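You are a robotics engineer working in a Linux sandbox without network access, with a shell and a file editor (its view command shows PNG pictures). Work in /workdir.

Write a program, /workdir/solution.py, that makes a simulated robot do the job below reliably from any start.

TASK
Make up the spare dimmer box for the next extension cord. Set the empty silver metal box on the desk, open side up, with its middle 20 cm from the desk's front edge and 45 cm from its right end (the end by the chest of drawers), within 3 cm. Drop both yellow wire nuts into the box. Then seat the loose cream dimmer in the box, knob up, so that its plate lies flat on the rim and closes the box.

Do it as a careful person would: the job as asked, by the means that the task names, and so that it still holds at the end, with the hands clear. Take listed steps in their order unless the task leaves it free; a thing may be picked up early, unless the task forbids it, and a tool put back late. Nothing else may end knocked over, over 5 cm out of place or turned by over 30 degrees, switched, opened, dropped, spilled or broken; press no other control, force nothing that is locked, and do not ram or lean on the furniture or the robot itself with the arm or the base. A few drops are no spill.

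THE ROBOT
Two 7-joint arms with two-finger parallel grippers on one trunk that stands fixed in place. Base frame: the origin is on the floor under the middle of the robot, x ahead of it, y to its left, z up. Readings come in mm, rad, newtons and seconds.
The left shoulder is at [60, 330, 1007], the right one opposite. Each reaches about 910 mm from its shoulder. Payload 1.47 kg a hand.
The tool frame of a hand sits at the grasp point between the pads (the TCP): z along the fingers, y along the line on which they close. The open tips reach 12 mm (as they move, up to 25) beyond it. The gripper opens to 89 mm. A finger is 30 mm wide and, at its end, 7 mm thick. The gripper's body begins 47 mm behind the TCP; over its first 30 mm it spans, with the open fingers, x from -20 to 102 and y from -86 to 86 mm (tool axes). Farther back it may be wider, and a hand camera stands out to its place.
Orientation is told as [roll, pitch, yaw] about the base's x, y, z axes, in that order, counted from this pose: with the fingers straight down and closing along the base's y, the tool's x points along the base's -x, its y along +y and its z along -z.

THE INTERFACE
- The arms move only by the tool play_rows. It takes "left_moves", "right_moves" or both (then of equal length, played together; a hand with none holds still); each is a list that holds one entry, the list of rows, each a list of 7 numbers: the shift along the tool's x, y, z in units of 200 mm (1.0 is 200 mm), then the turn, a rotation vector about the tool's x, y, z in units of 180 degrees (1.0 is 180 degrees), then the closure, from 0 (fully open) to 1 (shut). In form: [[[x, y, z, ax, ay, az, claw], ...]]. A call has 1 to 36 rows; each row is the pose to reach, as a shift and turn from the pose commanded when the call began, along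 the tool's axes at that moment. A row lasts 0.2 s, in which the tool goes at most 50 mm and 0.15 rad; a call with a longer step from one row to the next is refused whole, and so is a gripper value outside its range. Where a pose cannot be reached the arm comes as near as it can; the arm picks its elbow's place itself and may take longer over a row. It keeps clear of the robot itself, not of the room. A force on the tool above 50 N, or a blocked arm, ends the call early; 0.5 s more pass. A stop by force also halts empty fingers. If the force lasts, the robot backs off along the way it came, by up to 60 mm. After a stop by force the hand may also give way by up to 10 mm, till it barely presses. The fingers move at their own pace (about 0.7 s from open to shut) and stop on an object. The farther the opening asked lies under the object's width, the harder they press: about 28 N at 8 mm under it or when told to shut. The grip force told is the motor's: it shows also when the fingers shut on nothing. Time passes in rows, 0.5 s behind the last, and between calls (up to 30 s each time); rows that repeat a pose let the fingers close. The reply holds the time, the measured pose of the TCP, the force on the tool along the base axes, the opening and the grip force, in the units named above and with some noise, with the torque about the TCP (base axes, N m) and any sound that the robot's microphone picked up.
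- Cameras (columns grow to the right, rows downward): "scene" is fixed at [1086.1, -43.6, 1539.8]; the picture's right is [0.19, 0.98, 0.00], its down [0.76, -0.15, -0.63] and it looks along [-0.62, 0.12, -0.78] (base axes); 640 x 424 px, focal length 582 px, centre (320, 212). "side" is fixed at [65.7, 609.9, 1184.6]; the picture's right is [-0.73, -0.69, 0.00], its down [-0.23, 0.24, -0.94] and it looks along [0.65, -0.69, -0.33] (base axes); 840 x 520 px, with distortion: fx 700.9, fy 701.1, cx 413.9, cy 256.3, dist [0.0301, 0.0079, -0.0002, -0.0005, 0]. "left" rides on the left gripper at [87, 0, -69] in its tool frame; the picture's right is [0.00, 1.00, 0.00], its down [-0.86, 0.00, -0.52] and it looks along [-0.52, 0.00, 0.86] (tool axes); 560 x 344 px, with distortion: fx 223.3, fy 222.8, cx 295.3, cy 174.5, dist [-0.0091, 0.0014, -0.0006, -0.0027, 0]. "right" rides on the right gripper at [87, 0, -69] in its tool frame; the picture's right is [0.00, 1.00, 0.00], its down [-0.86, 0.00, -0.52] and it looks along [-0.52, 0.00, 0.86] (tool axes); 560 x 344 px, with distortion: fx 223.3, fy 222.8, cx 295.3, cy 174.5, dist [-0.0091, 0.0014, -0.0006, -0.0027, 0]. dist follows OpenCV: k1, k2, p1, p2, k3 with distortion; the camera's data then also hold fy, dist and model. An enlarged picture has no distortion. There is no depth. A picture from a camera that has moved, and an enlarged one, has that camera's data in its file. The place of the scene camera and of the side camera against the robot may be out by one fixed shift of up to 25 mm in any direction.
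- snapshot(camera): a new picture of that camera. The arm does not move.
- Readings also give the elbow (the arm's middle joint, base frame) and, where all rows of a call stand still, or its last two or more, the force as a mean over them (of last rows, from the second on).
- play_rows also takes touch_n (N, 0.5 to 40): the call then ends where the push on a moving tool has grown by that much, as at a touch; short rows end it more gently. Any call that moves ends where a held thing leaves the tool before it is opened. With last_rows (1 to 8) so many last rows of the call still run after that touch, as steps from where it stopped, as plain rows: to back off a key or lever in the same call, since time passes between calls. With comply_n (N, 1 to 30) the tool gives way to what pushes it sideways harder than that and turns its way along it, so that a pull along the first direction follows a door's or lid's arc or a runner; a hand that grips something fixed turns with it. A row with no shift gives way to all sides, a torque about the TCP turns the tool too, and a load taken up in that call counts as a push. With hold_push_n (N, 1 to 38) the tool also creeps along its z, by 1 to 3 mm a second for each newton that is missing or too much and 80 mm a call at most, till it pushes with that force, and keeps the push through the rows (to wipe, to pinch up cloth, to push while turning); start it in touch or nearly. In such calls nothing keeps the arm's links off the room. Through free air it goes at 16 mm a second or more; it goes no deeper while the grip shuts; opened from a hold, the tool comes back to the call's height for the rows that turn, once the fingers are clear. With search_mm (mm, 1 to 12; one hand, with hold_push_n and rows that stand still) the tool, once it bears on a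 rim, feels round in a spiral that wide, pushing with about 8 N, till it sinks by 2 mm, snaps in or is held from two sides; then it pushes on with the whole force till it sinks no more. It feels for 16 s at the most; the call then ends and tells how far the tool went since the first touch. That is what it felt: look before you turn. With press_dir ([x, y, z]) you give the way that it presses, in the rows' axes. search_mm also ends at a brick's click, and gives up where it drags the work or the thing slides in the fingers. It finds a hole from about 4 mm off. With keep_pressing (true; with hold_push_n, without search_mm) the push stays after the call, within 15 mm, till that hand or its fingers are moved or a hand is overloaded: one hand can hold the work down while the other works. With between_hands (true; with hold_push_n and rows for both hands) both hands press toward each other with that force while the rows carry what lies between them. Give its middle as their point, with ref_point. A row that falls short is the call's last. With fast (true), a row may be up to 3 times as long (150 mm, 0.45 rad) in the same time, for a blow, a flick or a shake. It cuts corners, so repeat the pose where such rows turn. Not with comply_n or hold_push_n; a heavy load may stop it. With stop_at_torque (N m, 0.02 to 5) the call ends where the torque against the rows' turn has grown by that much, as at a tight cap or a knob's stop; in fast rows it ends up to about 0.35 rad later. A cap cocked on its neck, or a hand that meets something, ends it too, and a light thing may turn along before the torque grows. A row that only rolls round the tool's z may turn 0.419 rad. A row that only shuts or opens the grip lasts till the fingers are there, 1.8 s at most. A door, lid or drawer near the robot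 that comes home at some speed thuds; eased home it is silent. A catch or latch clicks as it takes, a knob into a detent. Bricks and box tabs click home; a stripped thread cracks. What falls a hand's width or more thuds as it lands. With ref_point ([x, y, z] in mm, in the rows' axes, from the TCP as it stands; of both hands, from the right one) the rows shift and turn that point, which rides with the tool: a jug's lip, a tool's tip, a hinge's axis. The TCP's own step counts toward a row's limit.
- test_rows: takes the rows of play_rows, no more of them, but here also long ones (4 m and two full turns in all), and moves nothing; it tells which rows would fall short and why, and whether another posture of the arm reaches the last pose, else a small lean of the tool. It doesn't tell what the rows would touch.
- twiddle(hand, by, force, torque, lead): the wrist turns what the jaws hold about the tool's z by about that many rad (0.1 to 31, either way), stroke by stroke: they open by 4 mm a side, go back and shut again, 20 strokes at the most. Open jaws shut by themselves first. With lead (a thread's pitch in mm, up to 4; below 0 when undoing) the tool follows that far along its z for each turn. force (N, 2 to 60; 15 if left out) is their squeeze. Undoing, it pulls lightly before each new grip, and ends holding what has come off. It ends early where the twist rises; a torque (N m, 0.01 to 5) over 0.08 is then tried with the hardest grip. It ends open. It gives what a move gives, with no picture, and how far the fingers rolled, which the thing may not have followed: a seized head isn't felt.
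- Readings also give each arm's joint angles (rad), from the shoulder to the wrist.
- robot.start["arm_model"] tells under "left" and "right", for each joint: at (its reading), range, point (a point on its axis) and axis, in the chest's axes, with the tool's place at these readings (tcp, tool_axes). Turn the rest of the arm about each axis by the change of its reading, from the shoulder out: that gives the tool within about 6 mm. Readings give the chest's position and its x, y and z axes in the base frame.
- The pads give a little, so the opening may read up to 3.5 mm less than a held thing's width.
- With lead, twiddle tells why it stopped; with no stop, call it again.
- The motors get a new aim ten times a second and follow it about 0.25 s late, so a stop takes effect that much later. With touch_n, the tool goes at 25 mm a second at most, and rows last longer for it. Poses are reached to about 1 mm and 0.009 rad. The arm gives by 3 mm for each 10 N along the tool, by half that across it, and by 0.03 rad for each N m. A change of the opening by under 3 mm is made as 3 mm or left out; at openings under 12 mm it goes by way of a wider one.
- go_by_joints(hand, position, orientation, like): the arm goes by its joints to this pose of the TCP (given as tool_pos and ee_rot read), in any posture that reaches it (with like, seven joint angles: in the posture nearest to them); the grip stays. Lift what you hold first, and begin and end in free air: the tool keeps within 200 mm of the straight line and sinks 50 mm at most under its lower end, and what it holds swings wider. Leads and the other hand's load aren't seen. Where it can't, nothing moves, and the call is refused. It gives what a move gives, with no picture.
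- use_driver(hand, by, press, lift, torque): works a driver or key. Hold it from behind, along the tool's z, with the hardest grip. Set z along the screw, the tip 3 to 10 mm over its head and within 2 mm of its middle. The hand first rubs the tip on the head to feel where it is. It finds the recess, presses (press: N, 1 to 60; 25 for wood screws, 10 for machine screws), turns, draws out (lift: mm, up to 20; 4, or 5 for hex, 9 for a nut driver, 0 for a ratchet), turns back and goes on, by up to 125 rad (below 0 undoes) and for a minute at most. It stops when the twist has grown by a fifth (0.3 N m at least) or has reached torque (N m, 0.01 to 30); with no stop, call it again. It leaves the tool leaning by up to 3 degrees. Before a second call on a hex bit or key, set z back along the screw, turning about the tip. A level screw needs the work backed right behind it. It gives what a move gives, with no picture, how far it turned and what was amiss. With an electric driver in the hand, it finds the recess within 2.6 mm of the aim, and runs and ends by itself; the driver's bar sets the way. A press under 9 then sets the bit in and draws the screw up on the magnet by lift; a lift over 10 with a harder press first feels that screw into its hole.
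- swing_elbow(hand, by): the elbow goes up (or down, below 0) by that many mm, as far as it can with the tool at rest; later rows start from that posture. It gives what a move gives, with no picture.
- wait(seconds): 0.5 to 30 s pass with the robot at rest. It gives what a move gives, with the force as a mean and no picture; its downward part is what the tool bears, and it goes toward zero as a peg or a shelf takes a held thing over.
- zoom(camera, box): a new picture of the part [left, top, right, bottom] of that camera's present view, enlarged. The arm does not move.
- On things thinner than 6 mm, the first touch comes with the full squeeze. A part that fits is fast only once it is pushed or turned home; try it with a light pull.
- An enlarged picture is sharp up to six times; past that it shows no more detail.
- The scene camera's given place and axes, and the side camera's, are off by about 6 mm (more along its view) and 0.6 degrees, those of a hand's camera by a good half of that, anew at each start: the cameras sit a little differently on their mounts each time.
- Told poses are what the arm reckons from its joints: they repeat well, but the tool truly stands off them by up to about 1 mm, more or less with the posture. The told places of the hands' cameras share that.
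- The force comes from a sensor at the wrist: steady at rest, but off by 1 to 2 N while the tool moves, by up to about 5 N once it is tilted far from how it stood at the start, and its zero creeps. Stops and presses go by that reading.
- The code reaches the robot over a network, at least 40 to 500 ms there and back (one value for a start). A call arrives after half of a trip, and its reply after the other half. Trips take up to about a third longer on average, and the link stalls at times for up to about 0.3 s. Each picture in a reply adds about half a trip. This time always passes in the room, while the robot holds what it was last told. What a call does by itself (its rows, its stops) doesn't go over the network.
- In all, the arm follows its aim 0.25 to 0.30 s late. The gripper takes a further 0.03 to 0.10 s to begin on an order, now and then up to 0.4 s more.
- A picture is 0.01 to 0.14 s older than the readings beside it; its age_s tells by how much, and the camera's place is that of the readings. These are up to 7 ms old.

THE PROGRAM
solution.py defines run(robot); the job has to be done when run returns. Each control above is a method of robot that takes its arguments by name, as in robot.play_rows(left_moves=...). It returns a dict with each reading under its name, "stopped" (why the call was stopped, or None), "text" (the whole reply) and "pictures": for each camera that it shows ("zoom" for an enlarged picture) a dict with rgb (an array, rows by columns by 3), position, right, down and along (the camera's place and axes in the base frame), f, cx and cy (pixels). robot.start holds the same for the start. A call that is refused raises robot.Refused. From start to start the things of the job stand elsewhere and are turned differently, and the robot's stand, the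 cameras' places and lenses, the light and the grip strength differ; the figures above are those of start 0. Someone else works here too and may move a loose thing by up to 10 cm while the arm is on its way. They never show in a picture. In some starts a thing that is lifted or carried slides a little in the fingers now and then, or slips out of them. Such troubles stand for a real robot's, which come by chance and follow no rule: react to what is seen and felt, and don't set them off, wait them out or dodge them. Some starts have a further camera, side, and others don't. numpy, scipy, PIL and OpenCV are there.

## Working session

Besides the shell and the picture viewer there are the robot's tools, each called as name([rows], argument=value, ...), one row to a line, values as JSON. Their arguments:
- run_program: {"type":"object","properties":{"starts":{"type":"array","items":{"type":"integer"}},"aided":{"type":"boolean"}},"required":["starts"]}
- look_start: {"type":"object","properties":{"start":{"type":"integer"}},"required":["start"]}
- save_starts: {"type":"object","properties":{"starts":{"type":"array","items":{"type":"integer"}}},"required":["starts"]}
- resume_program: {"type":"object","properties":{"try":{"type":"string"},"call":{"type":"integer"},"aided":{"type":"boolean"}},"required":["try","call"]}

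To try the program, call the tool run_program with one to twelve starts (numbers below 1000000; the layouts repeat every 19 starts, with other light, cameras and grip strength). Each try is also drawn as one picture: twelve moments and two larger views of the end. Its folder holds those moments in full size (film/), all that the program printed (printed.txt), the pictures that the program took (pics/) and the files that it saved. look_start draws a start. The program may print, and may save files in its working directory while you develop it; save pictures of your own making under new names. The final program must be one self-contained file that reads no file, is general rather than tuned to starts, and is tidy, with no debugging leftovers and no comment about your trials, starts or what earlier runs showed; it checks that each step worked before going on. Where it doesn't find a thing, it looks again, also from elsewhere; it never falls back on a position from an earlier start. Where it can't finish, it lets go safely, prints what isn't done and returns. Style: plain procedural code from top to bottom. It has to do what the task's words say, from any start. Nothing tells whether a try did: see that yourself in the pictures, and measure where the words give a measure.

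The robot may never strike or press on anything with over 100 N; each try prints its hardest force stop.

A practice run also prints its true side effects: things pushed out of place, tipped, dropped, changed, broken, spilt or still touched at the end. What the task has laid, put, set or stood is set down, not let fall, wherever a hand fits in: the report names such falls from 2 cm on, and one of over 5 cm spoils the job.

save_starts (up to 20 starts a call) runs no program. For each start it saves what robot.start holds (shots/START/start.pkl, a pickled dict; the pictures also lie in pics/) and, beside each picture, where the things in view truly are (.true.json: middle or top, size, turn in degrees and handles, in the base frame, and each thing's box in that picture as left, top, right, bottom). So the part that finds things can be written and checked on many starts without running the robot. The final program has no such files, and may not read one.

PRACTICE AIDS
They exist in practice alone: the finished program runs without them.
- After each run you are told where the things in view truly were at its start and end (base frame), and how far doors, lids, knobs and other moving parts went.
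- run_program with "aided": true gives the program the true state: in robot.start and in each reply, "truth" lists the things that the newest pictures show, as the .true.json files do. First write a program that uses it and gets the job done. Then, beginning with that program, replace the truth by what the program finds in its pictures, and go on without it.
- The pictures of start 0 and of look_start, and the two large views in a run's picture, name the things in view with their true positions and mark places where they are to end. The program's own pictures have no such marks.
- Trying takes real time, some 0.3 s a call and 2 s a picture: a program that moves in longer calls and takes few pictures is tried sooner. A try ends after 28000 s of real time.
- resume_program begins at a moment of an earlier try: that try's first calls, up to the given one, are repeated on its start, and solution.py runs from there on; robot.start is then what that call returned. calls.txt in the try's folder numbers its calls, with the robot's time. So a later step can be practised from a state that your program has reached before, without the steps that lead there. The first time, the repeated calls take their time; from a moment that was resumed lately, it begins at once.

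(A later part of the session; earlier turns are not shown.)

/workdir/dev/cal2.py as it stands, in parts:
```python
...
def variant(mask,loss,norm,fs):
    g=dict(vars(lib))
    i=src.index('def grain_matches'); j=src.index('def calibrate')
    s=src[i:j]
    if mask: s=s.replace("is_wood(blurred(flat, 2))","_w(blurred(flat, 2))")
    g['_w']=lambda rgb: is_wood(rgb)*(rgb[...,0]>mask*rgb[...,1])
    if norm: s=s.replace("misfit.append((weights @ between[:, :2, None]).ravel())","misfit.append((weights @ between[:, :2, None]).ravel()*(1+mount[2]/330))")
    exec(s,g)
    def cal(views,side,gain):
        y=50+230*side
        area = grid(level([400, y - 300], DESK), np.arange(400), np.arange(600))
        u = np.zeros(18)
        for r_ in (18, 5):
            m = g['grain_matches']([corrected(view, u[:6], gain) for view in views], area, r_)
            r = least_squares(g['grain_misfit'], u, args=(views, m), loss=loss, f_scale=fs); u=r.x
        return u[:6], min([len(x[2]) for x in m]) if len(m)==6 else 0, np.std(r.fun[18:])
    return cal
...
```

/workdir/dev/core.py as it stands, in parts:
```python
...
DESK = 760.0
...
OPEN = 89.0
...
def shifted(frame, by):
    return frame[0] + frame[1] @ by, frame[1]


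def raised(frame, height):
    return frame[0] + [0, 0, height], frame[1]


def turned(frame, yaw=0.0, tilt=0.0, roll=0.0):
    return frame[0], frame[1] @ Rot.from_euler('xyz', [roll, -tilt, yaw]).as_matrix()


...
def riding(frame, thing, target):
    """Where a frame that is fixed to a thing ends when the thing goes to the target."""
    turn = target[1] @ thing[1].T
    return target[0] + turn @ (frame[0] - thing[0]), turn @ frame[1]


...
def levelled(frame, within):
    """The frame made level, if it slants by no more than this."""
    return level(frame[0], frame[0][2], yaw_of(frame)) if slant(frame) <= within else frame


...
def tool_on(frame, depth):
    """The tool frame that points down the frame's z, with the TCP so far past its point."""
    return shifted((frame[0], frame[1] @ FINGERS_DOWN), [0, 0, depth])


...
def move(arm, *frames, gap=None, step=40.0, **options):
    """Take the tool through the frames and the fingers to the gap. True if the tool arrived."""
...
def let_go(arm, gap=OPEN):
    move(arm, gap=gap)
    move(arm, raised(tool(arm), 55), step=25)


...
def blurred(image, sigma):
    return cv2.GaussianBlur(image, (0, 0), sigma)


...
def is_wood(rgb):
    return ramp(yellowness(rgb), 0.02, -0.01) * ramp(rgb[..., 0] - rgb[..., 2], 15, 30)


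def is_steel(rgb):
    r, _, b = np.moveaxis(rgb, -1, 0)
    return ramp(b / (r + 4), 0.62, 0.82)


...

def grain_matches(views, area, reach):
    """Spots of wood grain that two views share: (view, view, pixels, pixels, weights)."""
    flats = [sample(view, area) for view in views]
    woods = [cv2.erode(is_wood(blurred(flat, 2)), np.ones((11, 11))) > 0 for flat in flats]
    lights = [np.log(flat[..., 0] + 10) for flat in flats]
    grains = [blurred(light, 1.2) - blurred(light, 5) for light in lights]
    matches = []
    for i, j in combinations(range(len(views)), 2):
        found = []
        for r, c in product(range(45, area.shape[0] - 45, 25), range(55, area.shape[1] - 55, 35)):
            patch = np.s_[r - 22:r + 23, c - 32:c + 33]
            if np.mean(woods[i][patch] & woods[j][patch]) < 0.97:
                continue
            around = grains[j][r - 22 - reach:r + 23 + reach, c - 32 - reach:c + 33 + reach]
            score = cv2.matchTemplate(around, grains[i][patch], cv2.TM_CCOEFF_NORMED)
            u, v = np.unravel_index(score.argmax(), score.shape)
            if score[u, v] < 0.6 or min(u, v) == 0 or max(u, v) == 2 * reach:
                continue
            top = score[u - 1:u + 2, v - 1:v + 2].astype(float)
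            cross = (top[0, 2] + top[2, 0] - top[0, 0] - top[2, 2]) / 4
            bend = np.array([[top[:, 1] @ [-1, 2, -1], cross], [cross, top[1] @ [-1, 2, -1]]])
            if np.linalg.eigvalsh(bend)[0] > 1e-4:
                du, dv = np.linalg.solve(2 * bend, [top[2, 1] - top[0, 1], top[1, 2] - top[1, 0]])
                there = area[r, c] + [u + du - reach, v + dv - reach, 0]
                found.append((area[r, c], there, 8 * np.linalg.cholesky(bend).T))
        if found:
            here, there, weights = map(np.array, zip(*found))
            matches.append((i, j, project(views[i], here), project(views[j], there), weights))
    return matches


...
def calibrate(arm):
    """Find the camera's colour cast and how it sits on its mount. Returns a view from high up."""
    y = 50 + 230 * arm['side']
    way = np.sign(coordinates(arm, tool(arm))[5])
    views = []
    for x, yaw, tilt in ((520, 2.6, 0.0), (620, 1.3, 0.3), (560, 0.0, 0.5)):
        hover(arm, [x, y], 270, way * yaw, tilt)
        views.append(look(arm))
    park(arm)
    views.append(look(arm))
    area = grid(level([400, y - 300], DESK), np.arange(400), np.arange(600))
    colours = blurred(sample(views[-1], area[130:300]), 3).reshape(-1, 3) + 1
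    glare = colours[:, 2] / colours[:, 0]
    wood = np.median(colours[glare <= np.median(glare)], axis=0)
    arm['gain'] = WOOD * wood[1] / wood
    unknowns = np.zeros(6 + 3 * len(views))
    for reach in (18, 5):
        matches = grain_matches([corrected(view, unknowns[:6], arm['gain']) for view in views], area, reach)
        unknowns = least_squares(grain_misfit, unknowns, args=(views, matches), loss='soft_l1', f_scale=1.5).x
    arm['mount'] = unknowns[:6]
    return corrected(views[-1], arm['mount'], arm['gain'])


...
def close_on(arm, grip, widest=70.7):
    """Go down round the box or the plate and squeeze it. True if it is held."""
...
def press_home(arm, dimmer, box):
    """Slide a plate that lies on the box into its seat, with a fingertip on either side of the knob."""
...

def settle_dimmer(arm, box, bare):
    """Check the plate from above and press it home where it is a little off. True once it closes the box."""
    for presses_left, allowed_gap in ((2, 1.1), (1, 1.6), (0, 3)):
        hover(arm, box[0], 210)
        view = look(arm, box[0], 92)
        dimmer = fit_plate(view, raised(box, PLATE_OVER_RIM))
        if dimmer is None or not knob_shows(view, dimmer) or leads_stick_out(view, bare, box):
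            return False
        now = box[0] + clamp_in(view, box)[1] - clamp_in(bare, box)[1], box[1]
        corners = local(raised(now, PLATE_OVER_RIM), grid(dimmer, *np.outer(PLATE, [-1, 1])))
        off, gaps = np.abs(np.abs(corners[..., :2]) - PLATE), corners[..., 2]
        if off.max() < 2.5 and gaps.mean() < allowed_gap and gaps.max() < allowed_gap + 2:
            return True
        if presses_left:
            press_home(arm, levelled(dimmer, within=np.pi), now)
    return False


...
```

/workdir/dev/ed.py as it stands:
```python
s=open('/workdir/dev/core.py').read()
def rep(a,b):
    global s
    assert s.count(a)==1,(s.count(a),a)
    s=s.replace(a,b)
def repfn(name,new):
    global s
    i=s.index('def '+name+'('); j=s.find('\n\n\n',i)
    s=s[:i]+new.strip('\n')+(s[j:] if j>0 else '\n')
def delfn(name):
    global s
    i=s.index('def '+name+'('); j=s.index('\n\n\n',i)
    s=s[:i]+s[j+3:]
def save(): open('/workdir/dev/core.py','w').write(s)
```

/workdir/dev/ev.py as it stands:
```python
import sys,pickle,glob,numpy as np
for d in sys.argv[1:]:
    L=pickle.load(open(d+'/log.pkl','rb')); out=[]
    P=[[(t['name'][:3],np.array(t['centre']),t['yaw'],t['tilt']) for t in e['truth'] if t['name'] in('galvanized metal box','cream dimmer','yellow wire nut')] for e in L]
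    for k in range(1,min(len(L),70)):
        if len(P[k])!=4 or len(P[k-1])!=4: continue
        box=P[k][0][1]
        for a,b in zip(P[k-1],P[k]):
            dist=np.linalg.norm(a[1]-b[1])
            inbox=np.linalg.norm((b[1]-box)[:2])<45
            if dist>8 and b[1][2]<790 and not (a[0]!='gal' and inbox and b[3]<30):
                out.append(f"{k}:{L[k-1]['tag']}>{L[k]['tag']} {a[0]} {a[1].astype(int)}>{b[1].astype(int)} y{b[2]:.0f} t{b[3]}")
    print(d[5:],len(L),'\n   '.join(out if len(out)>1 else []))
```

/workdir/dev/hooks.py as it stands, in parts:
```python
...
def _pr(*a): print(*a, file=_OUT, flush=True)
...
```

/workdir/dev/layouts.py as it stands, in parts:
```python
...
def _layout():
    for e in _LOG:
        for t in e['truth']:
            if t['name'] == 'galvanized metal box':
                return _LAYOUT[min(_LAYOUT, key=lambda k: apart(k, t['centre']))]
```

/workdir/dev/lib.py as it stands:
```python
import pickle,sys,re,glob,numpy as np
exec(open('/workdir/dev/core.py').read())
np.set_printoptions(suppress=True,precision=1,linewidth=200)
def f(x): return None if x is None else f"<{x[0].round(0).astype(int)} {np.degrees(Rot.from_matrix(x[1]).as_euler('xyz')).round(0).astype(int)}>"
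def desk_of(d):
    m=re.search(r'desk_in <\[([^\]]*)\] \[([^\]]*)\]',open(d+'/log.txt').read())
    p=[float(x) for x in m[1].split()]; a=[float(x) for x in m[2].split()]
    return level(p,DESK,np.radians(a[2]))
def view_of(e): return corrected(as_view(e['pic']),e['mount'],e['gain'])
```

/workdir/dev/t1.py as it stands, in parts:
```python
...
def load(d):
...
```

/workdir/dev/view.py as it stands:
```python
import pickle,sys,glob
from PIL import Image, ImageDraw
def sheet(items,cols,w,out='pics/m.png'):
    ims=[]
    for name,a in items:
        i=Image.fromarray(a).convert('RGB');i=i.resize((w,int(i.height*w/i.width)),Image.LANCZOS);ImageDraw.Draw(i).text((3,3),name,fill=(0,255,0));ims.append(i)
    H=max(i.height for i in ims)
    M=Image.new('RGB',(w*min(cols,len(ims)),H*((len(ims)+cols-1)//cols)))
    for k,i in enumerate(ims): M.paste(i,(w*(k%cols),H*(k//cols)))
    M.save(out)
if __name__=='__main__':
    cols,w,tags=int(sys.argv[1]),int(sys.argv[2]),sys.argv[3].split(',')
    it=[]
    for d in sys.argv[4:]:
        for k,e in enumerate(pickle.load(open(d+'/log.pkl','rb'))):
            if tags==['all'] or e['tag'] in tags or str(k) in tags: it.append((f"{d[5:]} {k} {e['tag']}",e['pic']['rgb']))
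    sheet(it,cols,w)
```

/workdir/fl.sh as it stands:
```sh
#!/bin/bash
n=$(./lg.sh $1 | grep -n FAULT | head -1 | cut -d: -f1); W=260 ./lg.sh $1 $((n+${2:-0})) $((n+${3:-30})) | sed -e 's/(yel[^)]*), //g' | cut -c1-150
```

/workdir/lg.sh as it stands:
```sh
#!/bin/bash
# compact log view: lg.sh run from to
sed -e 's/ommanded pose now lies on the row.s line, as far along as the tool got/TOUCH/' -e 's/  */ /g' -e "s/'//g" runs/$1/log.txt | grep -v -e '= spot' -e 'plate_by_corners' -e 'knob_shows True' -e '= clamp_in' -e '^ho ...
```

```bash
cd /workdir/dev && python3 - <<'E'
from ed import *
rep("""    woods = [cv2.erode(is_wood(blurred(flat, 2)), np.ones((11, 11))) > 0 for flat in flats]
""","""    woods = [cv2.erode(is_plain_wood(blurred(flat, 2)), np.ones((11, 11))) > 0 for flat in flats]
""")
rep("""def is_steel(rgb):""","""def is_plain_wood(rgb):
    return is_wood(rgb) * (rgb[..., 0] > 1.25 * rgb[..., 1])


def is_steel(rgb):""")
rep("""        misfit.append((weights @ between[:, :2, None]).ravel())
""","""        height = (views[i]['camera'][0][2] + views[j]['camera'][0][2]) / 2 - DESK
        misfit.append((weights @ between[:, :2, None]).ravel() * 300 / height)
""")
rep("def grain_matches(views, area, reach):","def grain_matches(views, area, span):")
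rep("around = grains[j][r - 22 - reach:r + 23 + reach, c - 32 - reach:c + 33 + reach]","around = grains[j][r - 22 - span:r + 23 + span, c - 32 - span:c + 33 + span]")
rep("max(u, v) == 2 * reach:","max(u, v) == 2 * span:")
rep("[u + du - reach, v + dv - reach, 0]","[u + du - span, v + dv - span, 0]")
rep("for reach in (18, 5):","for span in (18, 5):")
rep("for view in views], area, reach)","for view in views], area, span)")
save()
E
cd /workdir; sed -i "s/^V=.*/V=[(0,'soft_l1',0,1.5)]/" dev/cal2.py; OMP_NUM_THREADS=1 OPENBLAS_NUM_THREADS=1 python3 dev/cal2.py 2>&1 | tail -2; python3 dev/ev.py runs/027_* | cut -c1-120;  W=200 ./lg.sh 027_start2016 | grep -n -e "settle\|lower_onto\|slide_home\|press_home\|leads_st" | cut -c1-170 | tail -32
```

```text
(0, 'soft_l1', 0, 1.5) r mean [-0.2   0.1   0.16 44.9   0.37] sd [0.7  0.81 0.63] max [1.71 2.39 1.57 0.6 ] minN 22.0 2
(0, 'soft_l1', 0, 1.5) l mean [ 0.25  0.29  0.01 45.9   0.31] sd [0.62 0.72 0.64] max [1.45 2.07 1.76 0.58] minN 24.0 0
027_start2000 31 
027_start2012 35 11:move_box>inspect_box gal [600 311 780]>[615  32 780] y0 t0
   19:inspect_nut>pick_nut yel [488 -15 769]>[514  66 769] y-142 t0
027_start2013 35 11:move_box>inspect_box gal [680 352 780]>[713 -17 780] y0 t0
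   20:pick_nut>inspect_box yel [645  71 769]>[562  86 769] y-58 t0
027_start2014 31 
027_start2015 25 
027_start2016 55 11:move_box>inspect_box gal [700 213 780]>[666 -68 780] y0 t0
   15:pick_nut>inspect_box yel [479  -7 769]>[535  74 769] y-82 t0
   20:drop_nut>inspect_box yel [652 -69 824]>[688 -56 768] y82 t96
   30:pick_dimmer>inspect_dimmer cre [ 620 -431  773]>[ 613 -351  773] y13 t0
   37:pick_dimmer>inspect_dimmer cre [ 613 -351  773]>[ 606 -280  773] y9 t0
027_start2017 30 11:move_box>inspect_box gal [563 323 780]>[611  32 780] y0 t0
   15:pick_nut>inspect_box yel [667 139 769]>[635  56 767] y-58 t96
027_start2018 41 11:move_box>inspect_box gal [640 383 780]>[658 233 780] y-66 t0
   14:move_box>inspect_box gal [658 233 780]>[660 167 780] y-61 t0
   17:move_box>inspect_box gal [660 167 780]>[666 -68 780] y0 t0
   26:pick_nut>inspect_box yel [517 -41 769]>[540 -53 765] y136 t96
   31:drop_nut>inspect_box yel [652 -66 827]>[697 -77 768] y90 t96
   31:drop_nut>inspect_box yel [692 -58 772]>[699 -53 768] y-14 t96
027_start2019 37 11:move_box>inspect_box gal [761 431 780]>[713  42 780] y-2 t0
   13:move_box>inspect_box gal [713  42 780]>[711  31 780] y0 t0
   16:inspect_nut>pick_nut yel [750 170 769]>[748 248 769] y-42 t0
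   17:pick_nut>inspect_box yel [748 248 769]>[748 263 769] y-42 t0
027_start2020 37 11:move_box>inspect_box gal [705 344 780]>[663 -70 780] y-1 t0
   15:pick_nut>inspect_box yel [502 261 769]>[574 119 765] y85 t96
   20:drop_nut>inspect_box yel [650 -70 825]>[686 -58 767] y97 t96
027_start2021 44 11:move_box>inspect_box gal [715 261 780]>[665 -14 780] y-1 t0
   26:pick_dimmer>inspect_dimmer cre [ 563 -267  773]>[ 554 -256  773] y-174 t0
   32:pick_dimmer>inspect_dimmer cre [ 554 -256  773]>[ 539 -277  773] y-171 t0
027_start2022 31 11:move_box>inspect_box gal [655 365 780]>[668 -69 780] y0 t0
   16:drop_nut>inspect_box yel [655 -69 824]>[676 -59 768] y85 t96
211:211 lower_onto_rim r OK t 237.9 [655.7 -70.2 832.3 -0.01 -0.18 -0.01] e [ 0.4 -0. -0. ] F [0.2, 0.1, -1.1] o 68.8 Q [0.3, 0.6, 0.2, 1.6, -0.3, 0.8, 0.6] E [264, -257,
212:212 lower_onto_rim r NOT t 240.7 [655.6 -70.3 822. -0.01 -0.18 -0.01] e [ 0.3 -0.1 9.7] F [0.9, 0.4, 0.5] [-0.04, 0.05, -0.01] o 68.8 TOUCH Q [0.3, 0.7, 0.2, 1.6, -0.
216:216 lower_onto_rim r OK t 242.4 [654.8 -69.1 824.8 0. -0.19 -0.02] e [-0.8 0.2 -0.2] F [0.6, 0.2, -1.1] o 68.8 Q [0.3, 0.6, 0.2, 1.6, -0.3, 0.7, 0.6] E [266, -256, 12
217:217 lower_onto_rim r NOT t 244.4 [656.2 -69.3 822.3 0.01 -0.18 -0.02] e [ 0.6 0. 10.1] F [0.5, 0.0, 0.5] [-0.06, 0.05, 0.01] o 68.8 TOUCH Q [0.3, 0.7, 0.2, 1.6, -0.2,
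221:221 lower_onto_rim r OK t 246.1 [654.5 -70. 825. 0. -0.19 -0.01] e [-1.3 0.6 -0.3] F [0.3, 0.4, -1.0] o 68.8 Q [0.3, 0.6, 0.2, 1.6, -0.3, 0.7, 0.6] E [266, -257, 1209
222:222 lower_onto_rim r NOT t 247.9 [655.6 -70. 822.1 0. -0.19 -0.01] e [-0.2 0.6 9.7] F [0.5, 0.4, 0.2] [-0.07, 0.06, 0.0] o 68.8 TOUCH Q [0.3, 0.7, 0.2, 1.6, -0.3, 0.7
226:226 lower_onto_rim r OK t 249.7 [654.7 -68.6 825. -0. -0.19 -0.02] e [-0.9 0.1 -0.1] F [0.3, 0.2, -1.1] o 68.8 Q [0.3, 0.7, 0.2, 1.6, -0.3, 0.7, 0.6] E [266, -256, 12
227:227 lower_onto_rim r NOT t 251.5 [655. -68.4 822.2 -0. -0.19 -0.02] e [-0.6 0.3 10.2] F [0.4, 0.3, 0.0] [-0.05, 0.04, 0.0] o 68.8 TOUCH Q [0.3, 0.7, 0.2, 1.6, -0.3, 0
231:231 lower_onto_rim r OK t 253.3 [655.1 -71.2 824.3 0. -0.18 -0.01] e [-0.1 -0.1 -0.9] F [0.3, 0.2, -1.3] o 68.8 Q [0.3, 0.7, 0.2, 1.6, -0.2, 0.7, 0.6] E [265, -256, 1
232:232 lower_onto_rim r NOT t 255.1 [655.5 -71.6 822.1 -0. -0.18 -0.01] e [ 0.3 -0.5 9.6] F [0.2, 0.0, 0.0] [-0.05, 0.05, 0.0] o 68.8 TOUCH Q [0.3, 0.7, 0.2, 1.6, -0.3, 
236:236 lower_onto_rim r OK t 256.9 [655.5 -71.6 822.1 -0. -0.18 -0.01] e F [0.3, 0.1, -0.3] o 82.0 Q [0.3, 0.7, 0.2, 1.6, -0.3, 0.7, 0.6] E [267, -255, 1208]
243:243  LOOK 52 settle_dimmer [(gal, [666, -69, 780], 1, 0), (yel, [688, -57, 768], 84, 96), (yel, [688, -77, 772], -79, 0), (cre, [656, -69, 795], -1, 0)]
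246:246  = leads_stick_out False
247:247 press_home r OK t 266.0 [663.5 -71.2 874.6 -0. -0.22 -0.01] e [ 0.5 0.1 -0. ] F [0.1, 0.2, -0.4] o 50.0 Q [0.3, 0.6, 0.1, 1.6, -0.2, 0.8, 0.6] E [253, -260, 1222]
248:248 press_home r NOT t 270.0 [663.2 -71.1 832.8 0. -0.22 -0.02] e [0.2 0.2 3.2] F [0.1, 0.1, 0.3] [-0.02, 0.01, 0.0] o 50.0 TOUCH Q [0.3, 0.6, 0.1, 1.6, -0.3, 0.7, 0.
249:249 slide_home r OK t 273.6 [667. -69.8 832.3 0. -0.22 -0.02] e [-0.2 0.3 -0.5] F [-1.3, 0.1, 2.4] o 50.0 Q [0.3, 0.7, 0.1, 1.6, -0.3, 0.7, 0.6] E [266, -253, 1207]
250:250 slide_home r OK t 277.1 [665.7 -69.6 832.2 0. -0.22 -0.02] e [ 2.5 -0.4 -0.6] F [2.2, -0.6, 3.8] o 50.0 Q [0.3, 0.7, 0.1, 1.6, -0.3, 0.7, 0.6] E [265, -253, 1208]
251:251 slide_home r OK t 281.7 [664.6 -70. 832.1 0. -0.22 -0.02] e [-2.6 0.9 -0.7] F [-1.6, 0.1, 3.1] o 50.0 Q [0.3, 0.7, 0.1, 1.6, -0.3, 0.7, 0.6] E [266, -253, 1208]
252:252 press_home r OK t 283.2 [665.4 -70.9 871.1 0. -0.22 -0.02] e [ 0.8 -0.9 -1. ] F [0.6, -0.2, -0.2] o 50.0 Q [0.3, 0.6, 0.1, 1.6, -0.2, 0.8, 0.6] E [254, -258, 1219
254:254  LOOK 53 settle_dimmer [(gal, [666, -69, 780], 1, 0), (yel, [688, -57, 768], 84, 96), (yel, [688, -77, 772], -78, 0), (cre, [658, -68, 794], 0, 1)]
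257:257  = leads_stick_out False
258:258 press_home r OK t 286.5 [666.3 -70.4 873.1 -0. -0.22 -0.01] e [ 0.5 0.1 -1.2] F [0.3, 0.0, -0.3] o 50.0 Q [0.3, 0.6, 0.1, 1.6, -0.2, 0.8, 0.6] E [255, -257, 1219]
259:259 press_home r NOT t 290.7 [665.6 -69.5 832.4 -0. -0.22 -0.01] e [-0.2 1. 3.1] F [0.0, -0.3, 0.2] [0.02, 0.03, 0.01] o 50.0 TOUCH Q [0.3, 0.7, 0.1, 1.6, -0.2, 0.7, 
260:260 slide_home r OK t 295.3 [666.7 -68.9 832.1 -0. -0.22 -0.01] e [-0. 0.4 -0.3] F [-1.8, -0.6, 3.1] o 50.0 Q [0.3, 0.7, 0.1, 1.6, -0.2, 0.7, 0.6] E [265, -252, 1207]
261:261 slide_home r OK t 298.7 [665.2 -69.3 832.4 -0. -0.23 -0.01] e [ 2.5 -0.9 -0. ] F [2.1, 0.2, 3.1] o 50.0 Q [0.3, 0.6, 0.1, 1.6, -0.3, 0.7, 0.6] E [264, -252, 1209]
262:262 slide_home r OK t 303.2 [664.7 -69.2 832. -0. -0.21 -0.01] e [-2. 0.9 -0.4] F [-1.0, -0.3, 3.3] o 50.0 Q [0.3, 0.7, 0.1, 1.6, -0.2, 0.7, 0.6] E [266, -252, 1207]
263:263 press_home r OK t 304.6 [664.3 -69.9 870.3 -0.01 -0.21 -0.01] e [-0.4 -0.7 -1.7] F [0.3, 0.0, -0.3] o 50.0 Q [0.3, 0.6, 0.1, 1.5, -0.2, 0.8, 0.6] E [254, -255, 12
265:265  LOOK 54 settle_dimmer [(gal, [665, -69, 780], 1, 0), (yel, [687, -57, 768], 84, 96), (yel, [688, -77, 772], -78, 0), (cre, [658, -68, 794], 0, 1)]
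268:268  = leads_stick_out False
269:269  = settle_dimmer True
```

```bash
cd /workdir && W=250 ./lg.sh 027_start2016 190 269 | sed -e 's/(yel[^)]*), //g' -e 's/ Q .*//' | grep -e LOOK -e fit_edges -e bring -e close_on | cut -c1-150; python3 dev/view.py 3 560 44,45,47,48,52,54 runs/027_start2016; ls runs/027_start2016/film
```

```text
190  LOOK 42 inspect_box [(gal, [666, -68, 780], -1, 0), (cre, [606, -280, 773], 9, 0)]
191  = fit_edges (<[659. -70.6 800.8] [ 0. -0. -1.]>, 0.84)
193  LOOK 43 pick_dimmer [(gal, [666, -68, 780], -1, 0), (cre, [606, -280, 773], 9, 0)]
194  = fit_edges (<[ 606.6 -281.5 783.7] [0. 0. 8.2]>, 1.00)
195  = fit_edges (<[ 606.6 -281.5 783.7] [0. 0. 8.2]>, 1.00)
196 close_on r OK t 218.1 [ 604.8 -281.5 790.5 -0. -0.22 0.15] e [-0.3 0.3 -0. ] F [0.2, 0.2, -0.2] o 81.6
197 close_on r OK t 219.3 [ 604.8 -281.4 790.8 -0. -0.22 0.15] e F [0.2, 0.3, 0.1] o 68.8
198  = close_on True
199 bring r OK t 224.0 [623.8 -69.9 843.7 -0. -0.22 -0.01] e [ 1.5 -0.3 -0.2] F [0.1, 0.1, -1.0] o 68.8
200  LOOK 44 carry_over [(gal, [666, -68, 780], -1, 0), (cre, [625, -68, 823], 0, 3)]
201  = fit_edges (<[659.1 -70.6 800.9] [ 0. -0. -0.8]>, 0.96)
202 bring r OK t 225.9 [657.2 -70.6 844.8 -0. -0.23 -0.01] e [-0.2 -0.4 0.8] F [0.3, 0.2, -1.1] o 68.8
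203  LOOK 45 held_plate [(gal, [666, -68, 780], -1, 0), (cre, [658, -69, 824], 0, 3)]
204  = fit_edges (<[658.4 -71.1 833.6] [-0. -2.2 -0.7]>, 0.96)
205  = fit_edges (<[658.2 -71. 835. ] [-0.2 1.6 -0.8]>, 0.32)
206 bring r OK t 229.4 [664.6 -69.1 940.2 -0.01 -1.15 -0.01] e [ 0.1 1.1 -0.5] F [0.4, 0.2, -1.1] o 68.8
207 bring r OK t 236.2 [658.1 -70.3 832.4 0. -0.19 -0.02] e [-0.2 -0.2 0.3] F [0.1, -0.1, -0.9] o 68.8
208  LOOK 46 held_plate [(gal, [667, -71, 780], 2, 0), (cre, [660, -69, 811], -1, 1)]
209  = fit_edges (<[660. -70.7 820.9] [ 0.3 -0.2 -1.1]>, 0.80)
210  = fit_edges (<[660. -70.7 820.9] [ 0.2 -0.2 -1.1]>, 0.80)
213  LOOK 47 held_plate [(gal, [667, -71, 780], 2, 0), (cre, [656, -69, 801], 0, 1)]
214  = fit_edges (<[657.1 -70.9 810.7] [-0.5 -0.1 -0.5]>, 0.76)
215  = fit_edges (<[657.1 -70.9 810.7] [-0.5 -0.1 -0.5]>, 0.76)
218  LOOK 48 held_plate [(gal, [666, -72, 780], 2, 0), (cre, [657, -68, 801], -1, 1)]
219  = fit_edges (<[657.4 -69.9 810.8] [ 0.2 0.4 -1.1]>, 0.88)
220  = fit_edges (<[657.4 -69.9 810.8] [ 0.2 0.4 -1.1]>, 0.88)
223  LOOK 49 held_plate [(gal, [666, -72, 780], 2, 0), (cre, [657, -68, 801], 0, 1)]
224  = fit_edges (<[657.1 -70.4 810.9] [ 0. -0.1 -0.6]>, 0.56)
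225  = fit_edges (<[657.1 -70.4 810.9] [ 0. -0.1 -0.6]>, 0.56)
228  LOOK 50 held_plate [(gal, [666, -72, 780], 2, 0), (cre, [656, -67, 801], -1, 1)]
229  = fit_edges (<[656.8 -69.3 810.6] [-0.1 -0.1 -1.1]>, 0.88)
230  = fit_edges (<[656.8 -69.3 810.6] [-0.1 -0.1 -1.1]>, 0.88)
233  LOOK 51 held_plate [(gal, [666, -72, 780], 2, 0), (cre, [656, -70, 801], -1, 1)]
234  = fit_edges (<[657. -72.1 810.7] [-0. 0.1 -0.9]>, 0.92)
235  = fit_edges (<[657. -72.1 810.7] [-0. 0.1 -0.9]>, 0.92)
237 close_on r OK t 258.3 [657.3 -69.9 814. -0. -0.18 -0.01] e [-0.3 0.2 -0.3] F [0.2, 0.0, -0.2] o 82.0
238 close_on r OK t 259.5 [658.5 -70.8 814.7 -0. -0.18 -0. ] e F [0.5, -1.1, 1.2] o 69.2
239  = close_on True
243  LOOK 52 settle_dimmer [(gal, [666, -69, 780], 1, 0), (cre, [656, -69, 795], -1, 0)]
244  = fit_edges (<[656.6 -71.2 804.8] [ 0.9 -0.4 -1. ]>, 1.00)
245  = fit_edges (<[656.6 -71.2 804.7] [ 0.9 -0.5 -1. ]>, 1.00)
254  LOOK 53 settle_dimmer [(gal, [666, -69, 780], 1, 0), (cre, [658, -68, 794], 0, 1)]
255  = fit_edges (<[659.4 -70.4 804.5] [ 0.5 1.6 -0.5]>, 1.00)
256  = fit_edges (<[659.4 -70.4 804.5] [ 0.5 1.5 -0.5]>, 1.00)
265  LOOK 54 settle_dimmer [(gal, [665, -69, 780], 1, 0), (cre, [658, -68, 794], 0, 1)]
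266  = fit_edges (<[658.5 -70.5 804.4] [ 0.6 1.4 -0.7]>, 1.00)
267  = fit_edges (<[658.5 -70.5 804.4] [ 0.5 1.3 -0.7]>, 1.00)
00_0s.png
01_22s.png
02_42s.png
03_68s.png
04_85s.png
05_104s.png
06_124s.png
07_151s.png
08_179s.png
09_224s.png
10_264s.png
11_310s.png
```

View /workdir/pics/m.png

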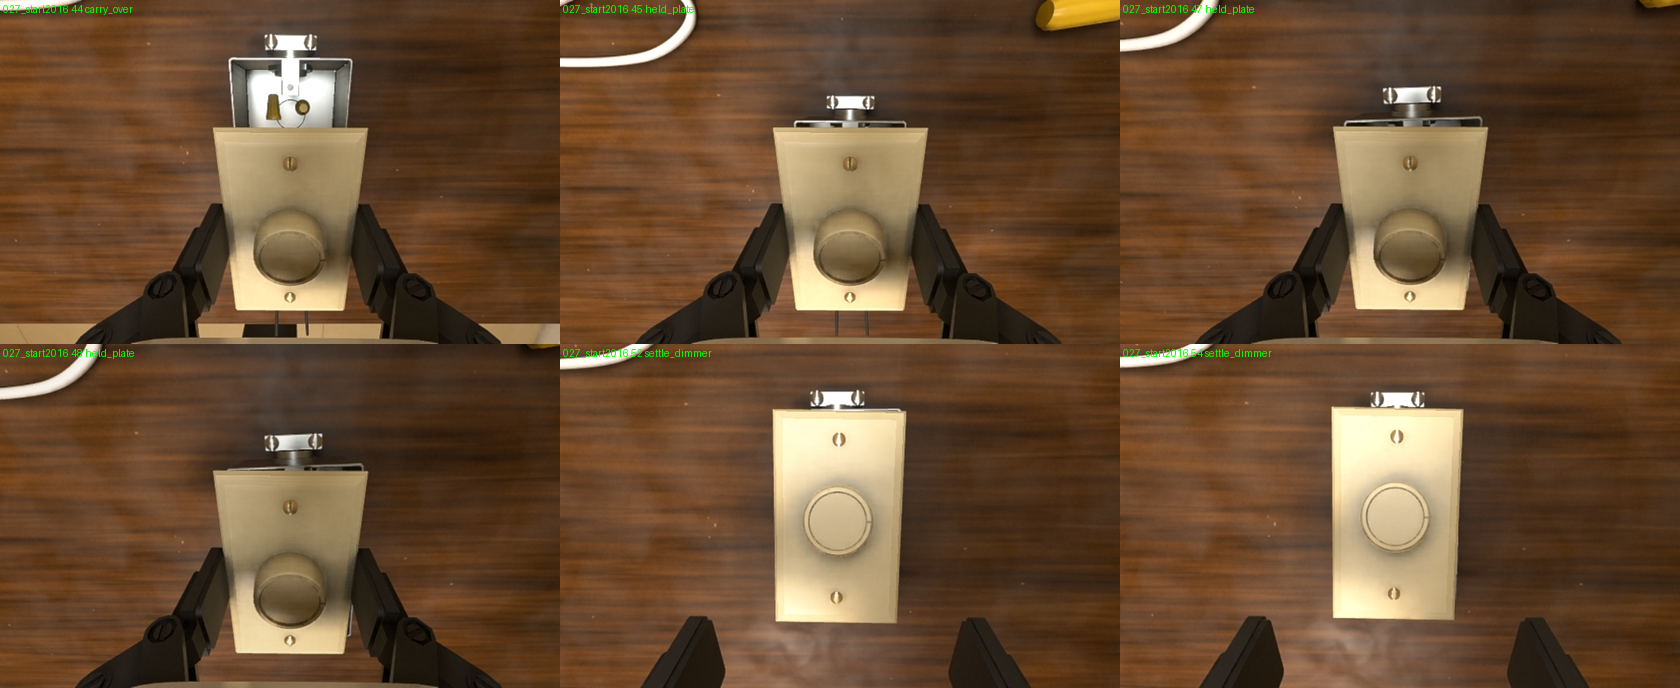

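```bash
cd /workdir && cat > dev/seat.py <<'E'
import sys; sys.path.insert(0,'dev')
from lib import *
for d in sys.argv[1:]:
    L=pickle.load(open(d+'/log.pkl','rb')); t=open(d+'/log.txt').read()
    S=[e for e in L if e['tag']=='settle_dimmer']
    fits=re.findall(r'settle_dimmer \[.*\n.*fit_edges \(<\[([^\]]*)\] \[([^\]]*)\]',t)
    H=[k for k,e in enumerate(L) if e['tag']=='held_plate' and L[k-1]['tag']=='carry_over']
    mv=''
    if H and L[H[-1]]['truth']:
        B=[[x for x in L[k]['truth'] if x['name'].startswith('galv')] for k in (H[-1],H[-1]+1)]
        if B[0] and B[1]: mv=(np.array(B[1][0]['centre'])-B[0][0]['centre'])[:2],round(B[1][0]['yaw']-B[0][0]['yaw'],1)
    print(d[5:],'low',t.count('lower_onto_rim')//2,'sl',t.count('slide_home'),'pr',t.count('press_home')//3,[(a.split()[2],b.split()[1]) for a,b in fits],*mv)
E
python3 dev/seat.py runs/02[1567]_* | tr -d "'"
```

```text
021_start14 low 1 sl 1 pr 0 [(803.1, -0.4)] [0. 0.] 0.0
021_start15 low 1 sl 1 pr 0 [(802.5, -0.3)] [0. 0.] 0.0
021_start7 low 1 sl 2 pr 0 [(803.3, -0.7)] [0. 0.] 0.0
021_start8 low 1 sl 1 pr 0 [(803.2, -0.8)] [0. 0.] 0.0
025_start0 low 1 sl 3 pr 0 [(802.9, -0.3)] [0. 0.] 0.0
025_start1 low 1 sl 5 pr 1 [(803.8, -1.1), (803.5, -1.1)] [0. 0.] 0.0
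025_start12 low 1 sl 1 pr 0 [(801.8, -0.2)] [0. 0.] 0.0
025_start13 low 0 sl 0 pr 0 []
025_start16 low 3 sl 3 pr 0 [(802.1, -0.2)] [0. 0.] 0.0
025_start17 low 2 sl 6 pr 0 [(804.2, 1.), (802.8, -0.5)] [0. 0.] 0.0
025_start18 low 1 sl 1 pr 0 [(803.1, -0.3)] [1. 0.] 0.0
025_start2 low 1 sl 4 pr 1 [(804.8, -0.5), (802.8, -0.4)] [ 5. -2.] -1.0
025_start3 low 1 sl 1 pr 0 [(803.7, -0.7)] [0. 0.] 0.0
025_start4 low 1 sl 1 pr 0 [(803.6, -0.3)] [ 0. -1.] 0.0
025_start6 low 3 sl 1 pr 0 [(804.3, -0.9)] [ 1. -2.] 1.0
025_start9 low 2 sl 5 pr 0 [(804.6, -0.), (802.7, -0.3)] [0. 0.] 0.0
026_start2000 low 0 sl 0 pr 0 []
026_start2001 low 1 sl 2 pr 0 [(803.5, -0.2)] [0. 0.] 0.0
026_start2002 low 1 sl 4 pr 1 [(805.7, -0.4), (804., -0.3)] [ 2. -1.] 1.0
026_start2003 low 1 sl 1 pr 0 [(803.4, -0.5)] [0. 0.] 0.0
026_start2004 low 1 sl 1 pr 0 [(802.9, -0.2)] [0. 0.] 0.0
026_start2005 low 1 sl 1 pr 0 [(803.3, -0.5)] [0. 0.] 0.0
026_start2006 low 1 sl 3 pr 0 [(803., -0.3)] [0. 0.] 0.0
026_start2007 low 2 sl 2 pr 0 [(803.9, -0.4)] [0. 0.] 0.0
026_start2008 low 1 sl 1 pr 0 [(804.3, -1.)] [0. 0.] 0.0
026_start2009 low 1 sl 1 pr 0 [(803.1, -0.3)] [0. 0.] 0.0
026_start2010 low 1 sl 1 pr 0 [(802.7, -0.3)] [0. 0.] 0.0
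026_start2011 low 1 sl 1 pr 0 [(803.1, -0.2)] [0. 0.] 0.0
027_start2000 low 1 sl 1 pr 0 [(802.7, -0.2)] [0. 0.] 0.0
027_start2012 low 1 sl 1 pr 0 [(803., -0.2)] [0. 0.] 0.0
027_start2013 low 1 sl 1 pr 0 [(802.8, -0.6)] [0. 0.] 0.0
027_start2014 low 1 sl 1 pr 0 [(802.8, -0.2)] [0. 0.] 0.0
027_start2015 low 0 sl 0 pr 0 []
027_start2016 low 5 sl 6 pr 2 [(804.8, -0.4), (804.5, 1.6), (804.4, 1.4)] [ 1. -3.] 3.0
027_start2017 low 1 sl 1 pr 0 [(802.8, -0.2)] [0. 0.] 0.0
027_start2018 low 1 sl 1 pr 0 [(801.3, -0.2)] [0. 0.] 0.0
027_start2019 low 1 sl 1 pr 0 [(802.1, -0.2)] [0. 0.] 0.0
027_start2020 low 3 sl 1 pr 0 [(802.7, -0.2)] [ 1. -2.] 1.0
027_start2021 low 1 sl 1 pr 0 [(803.3, -0.7)] [0. 0.] 0.0
027_start2022 low 1 sl 2 pr 0 [(803.5, -0.3)] [0. 0.] 0.0
```

```bash
cd /workdir/dev && python3 - <<'E'
from ed import *
rep('''def settle_dimmer(arm, box, bare):
    """Check the plate from above and press it home where it is a little off. True once it closes the box."""
    for presses_left, allowed_gap in ((2, 1.1), (1, 1.6), (0, 3)):
''','''def square_up(arm, box):
    """Squeeze plate and box between the fingers near either end, so that their sides come into line."""
    for x in (34, -34):
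        grip = tool_on(turned(shifted(box, [x, 0, 0]), 0, 0.22), -8)
        if move(arm, raised(grip, 55), gap=OPEN) and close_on(arm, grip):
            let_go(arm)


def settle_dimmer(arm, box, bare):
    """Check the plate from above and put it right where it is a little off. True once it closes the box."""
    for allowed_gap, remedy in ((1.1, 'press'), (1.1, 'square'), (1.3, 'press'), (3, None)):
''')
rep('''        if presses_left:
            press_home(arm, levelled(dimmer, within=np.pi), now)
''','''        if remedy == 'press':
            press_home(arm, levelled(dimmer, within=np.pi), now)
        elif remedy == 'square':
            square_up(arm, now)
''')
save()
E
cat > f2.py <<'E'
_E = {0: (1, 3, -3), 1: (-5, 2, 1), 2: (0, -2, 4), 3: (-3, 0, -5), 4: (3, 3, 2), 6: (0, 0, 2), 8: (-6, 4, -3), 9: (0, -4, -2)}
_co, _sd = carry_over, settle_dimmer; _K = [0]
def _off(box):
    x, y, a = _E[_layout()]
    return turned(shifted(box, [x, y, 0]), np.radians(a))
_lo = lower_onto_rim
def lower_onto_rim(arm, hold, box):
    _K[0] += 1
    if _K[0] == 1: _pr('FAULT', _E[_layout()]); box = _off(box)
    return _lo(arm, hold, box)
def settle_dimmer(arm, box, bare):
    if _K[0] == 1: bare = dict(bare, camera=riding(bare['camera'], box, _off(box))); box = _off(box)
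    return _sd(arm, box, bare)
E
cd ..; cat dev/core.py dev/hooks.py dev/layouts.py dev/f2.py > solution.py; cat dev/layouts.py | cut -c1-200
```

```text
_LAYOUT = {(682, 225): 0, (570, 327): 1, (700, 213): 2, (563, 323): 3, (640, 383): 4, (761, 431): 5, (705, 344): 6, (715, 261): 7, (655, 365): 8, (657, 190): 9, (696, 219): 10, (619, 401): 11, (743, 2
def _layout():
    for e in _LOG:
        for t in e['truth']:
            if t['name'] == 'galvanized metal box':
                return _LAYOUT[min(_LAYOUT, key=lambda k: apart(k, t['centre']))]
```

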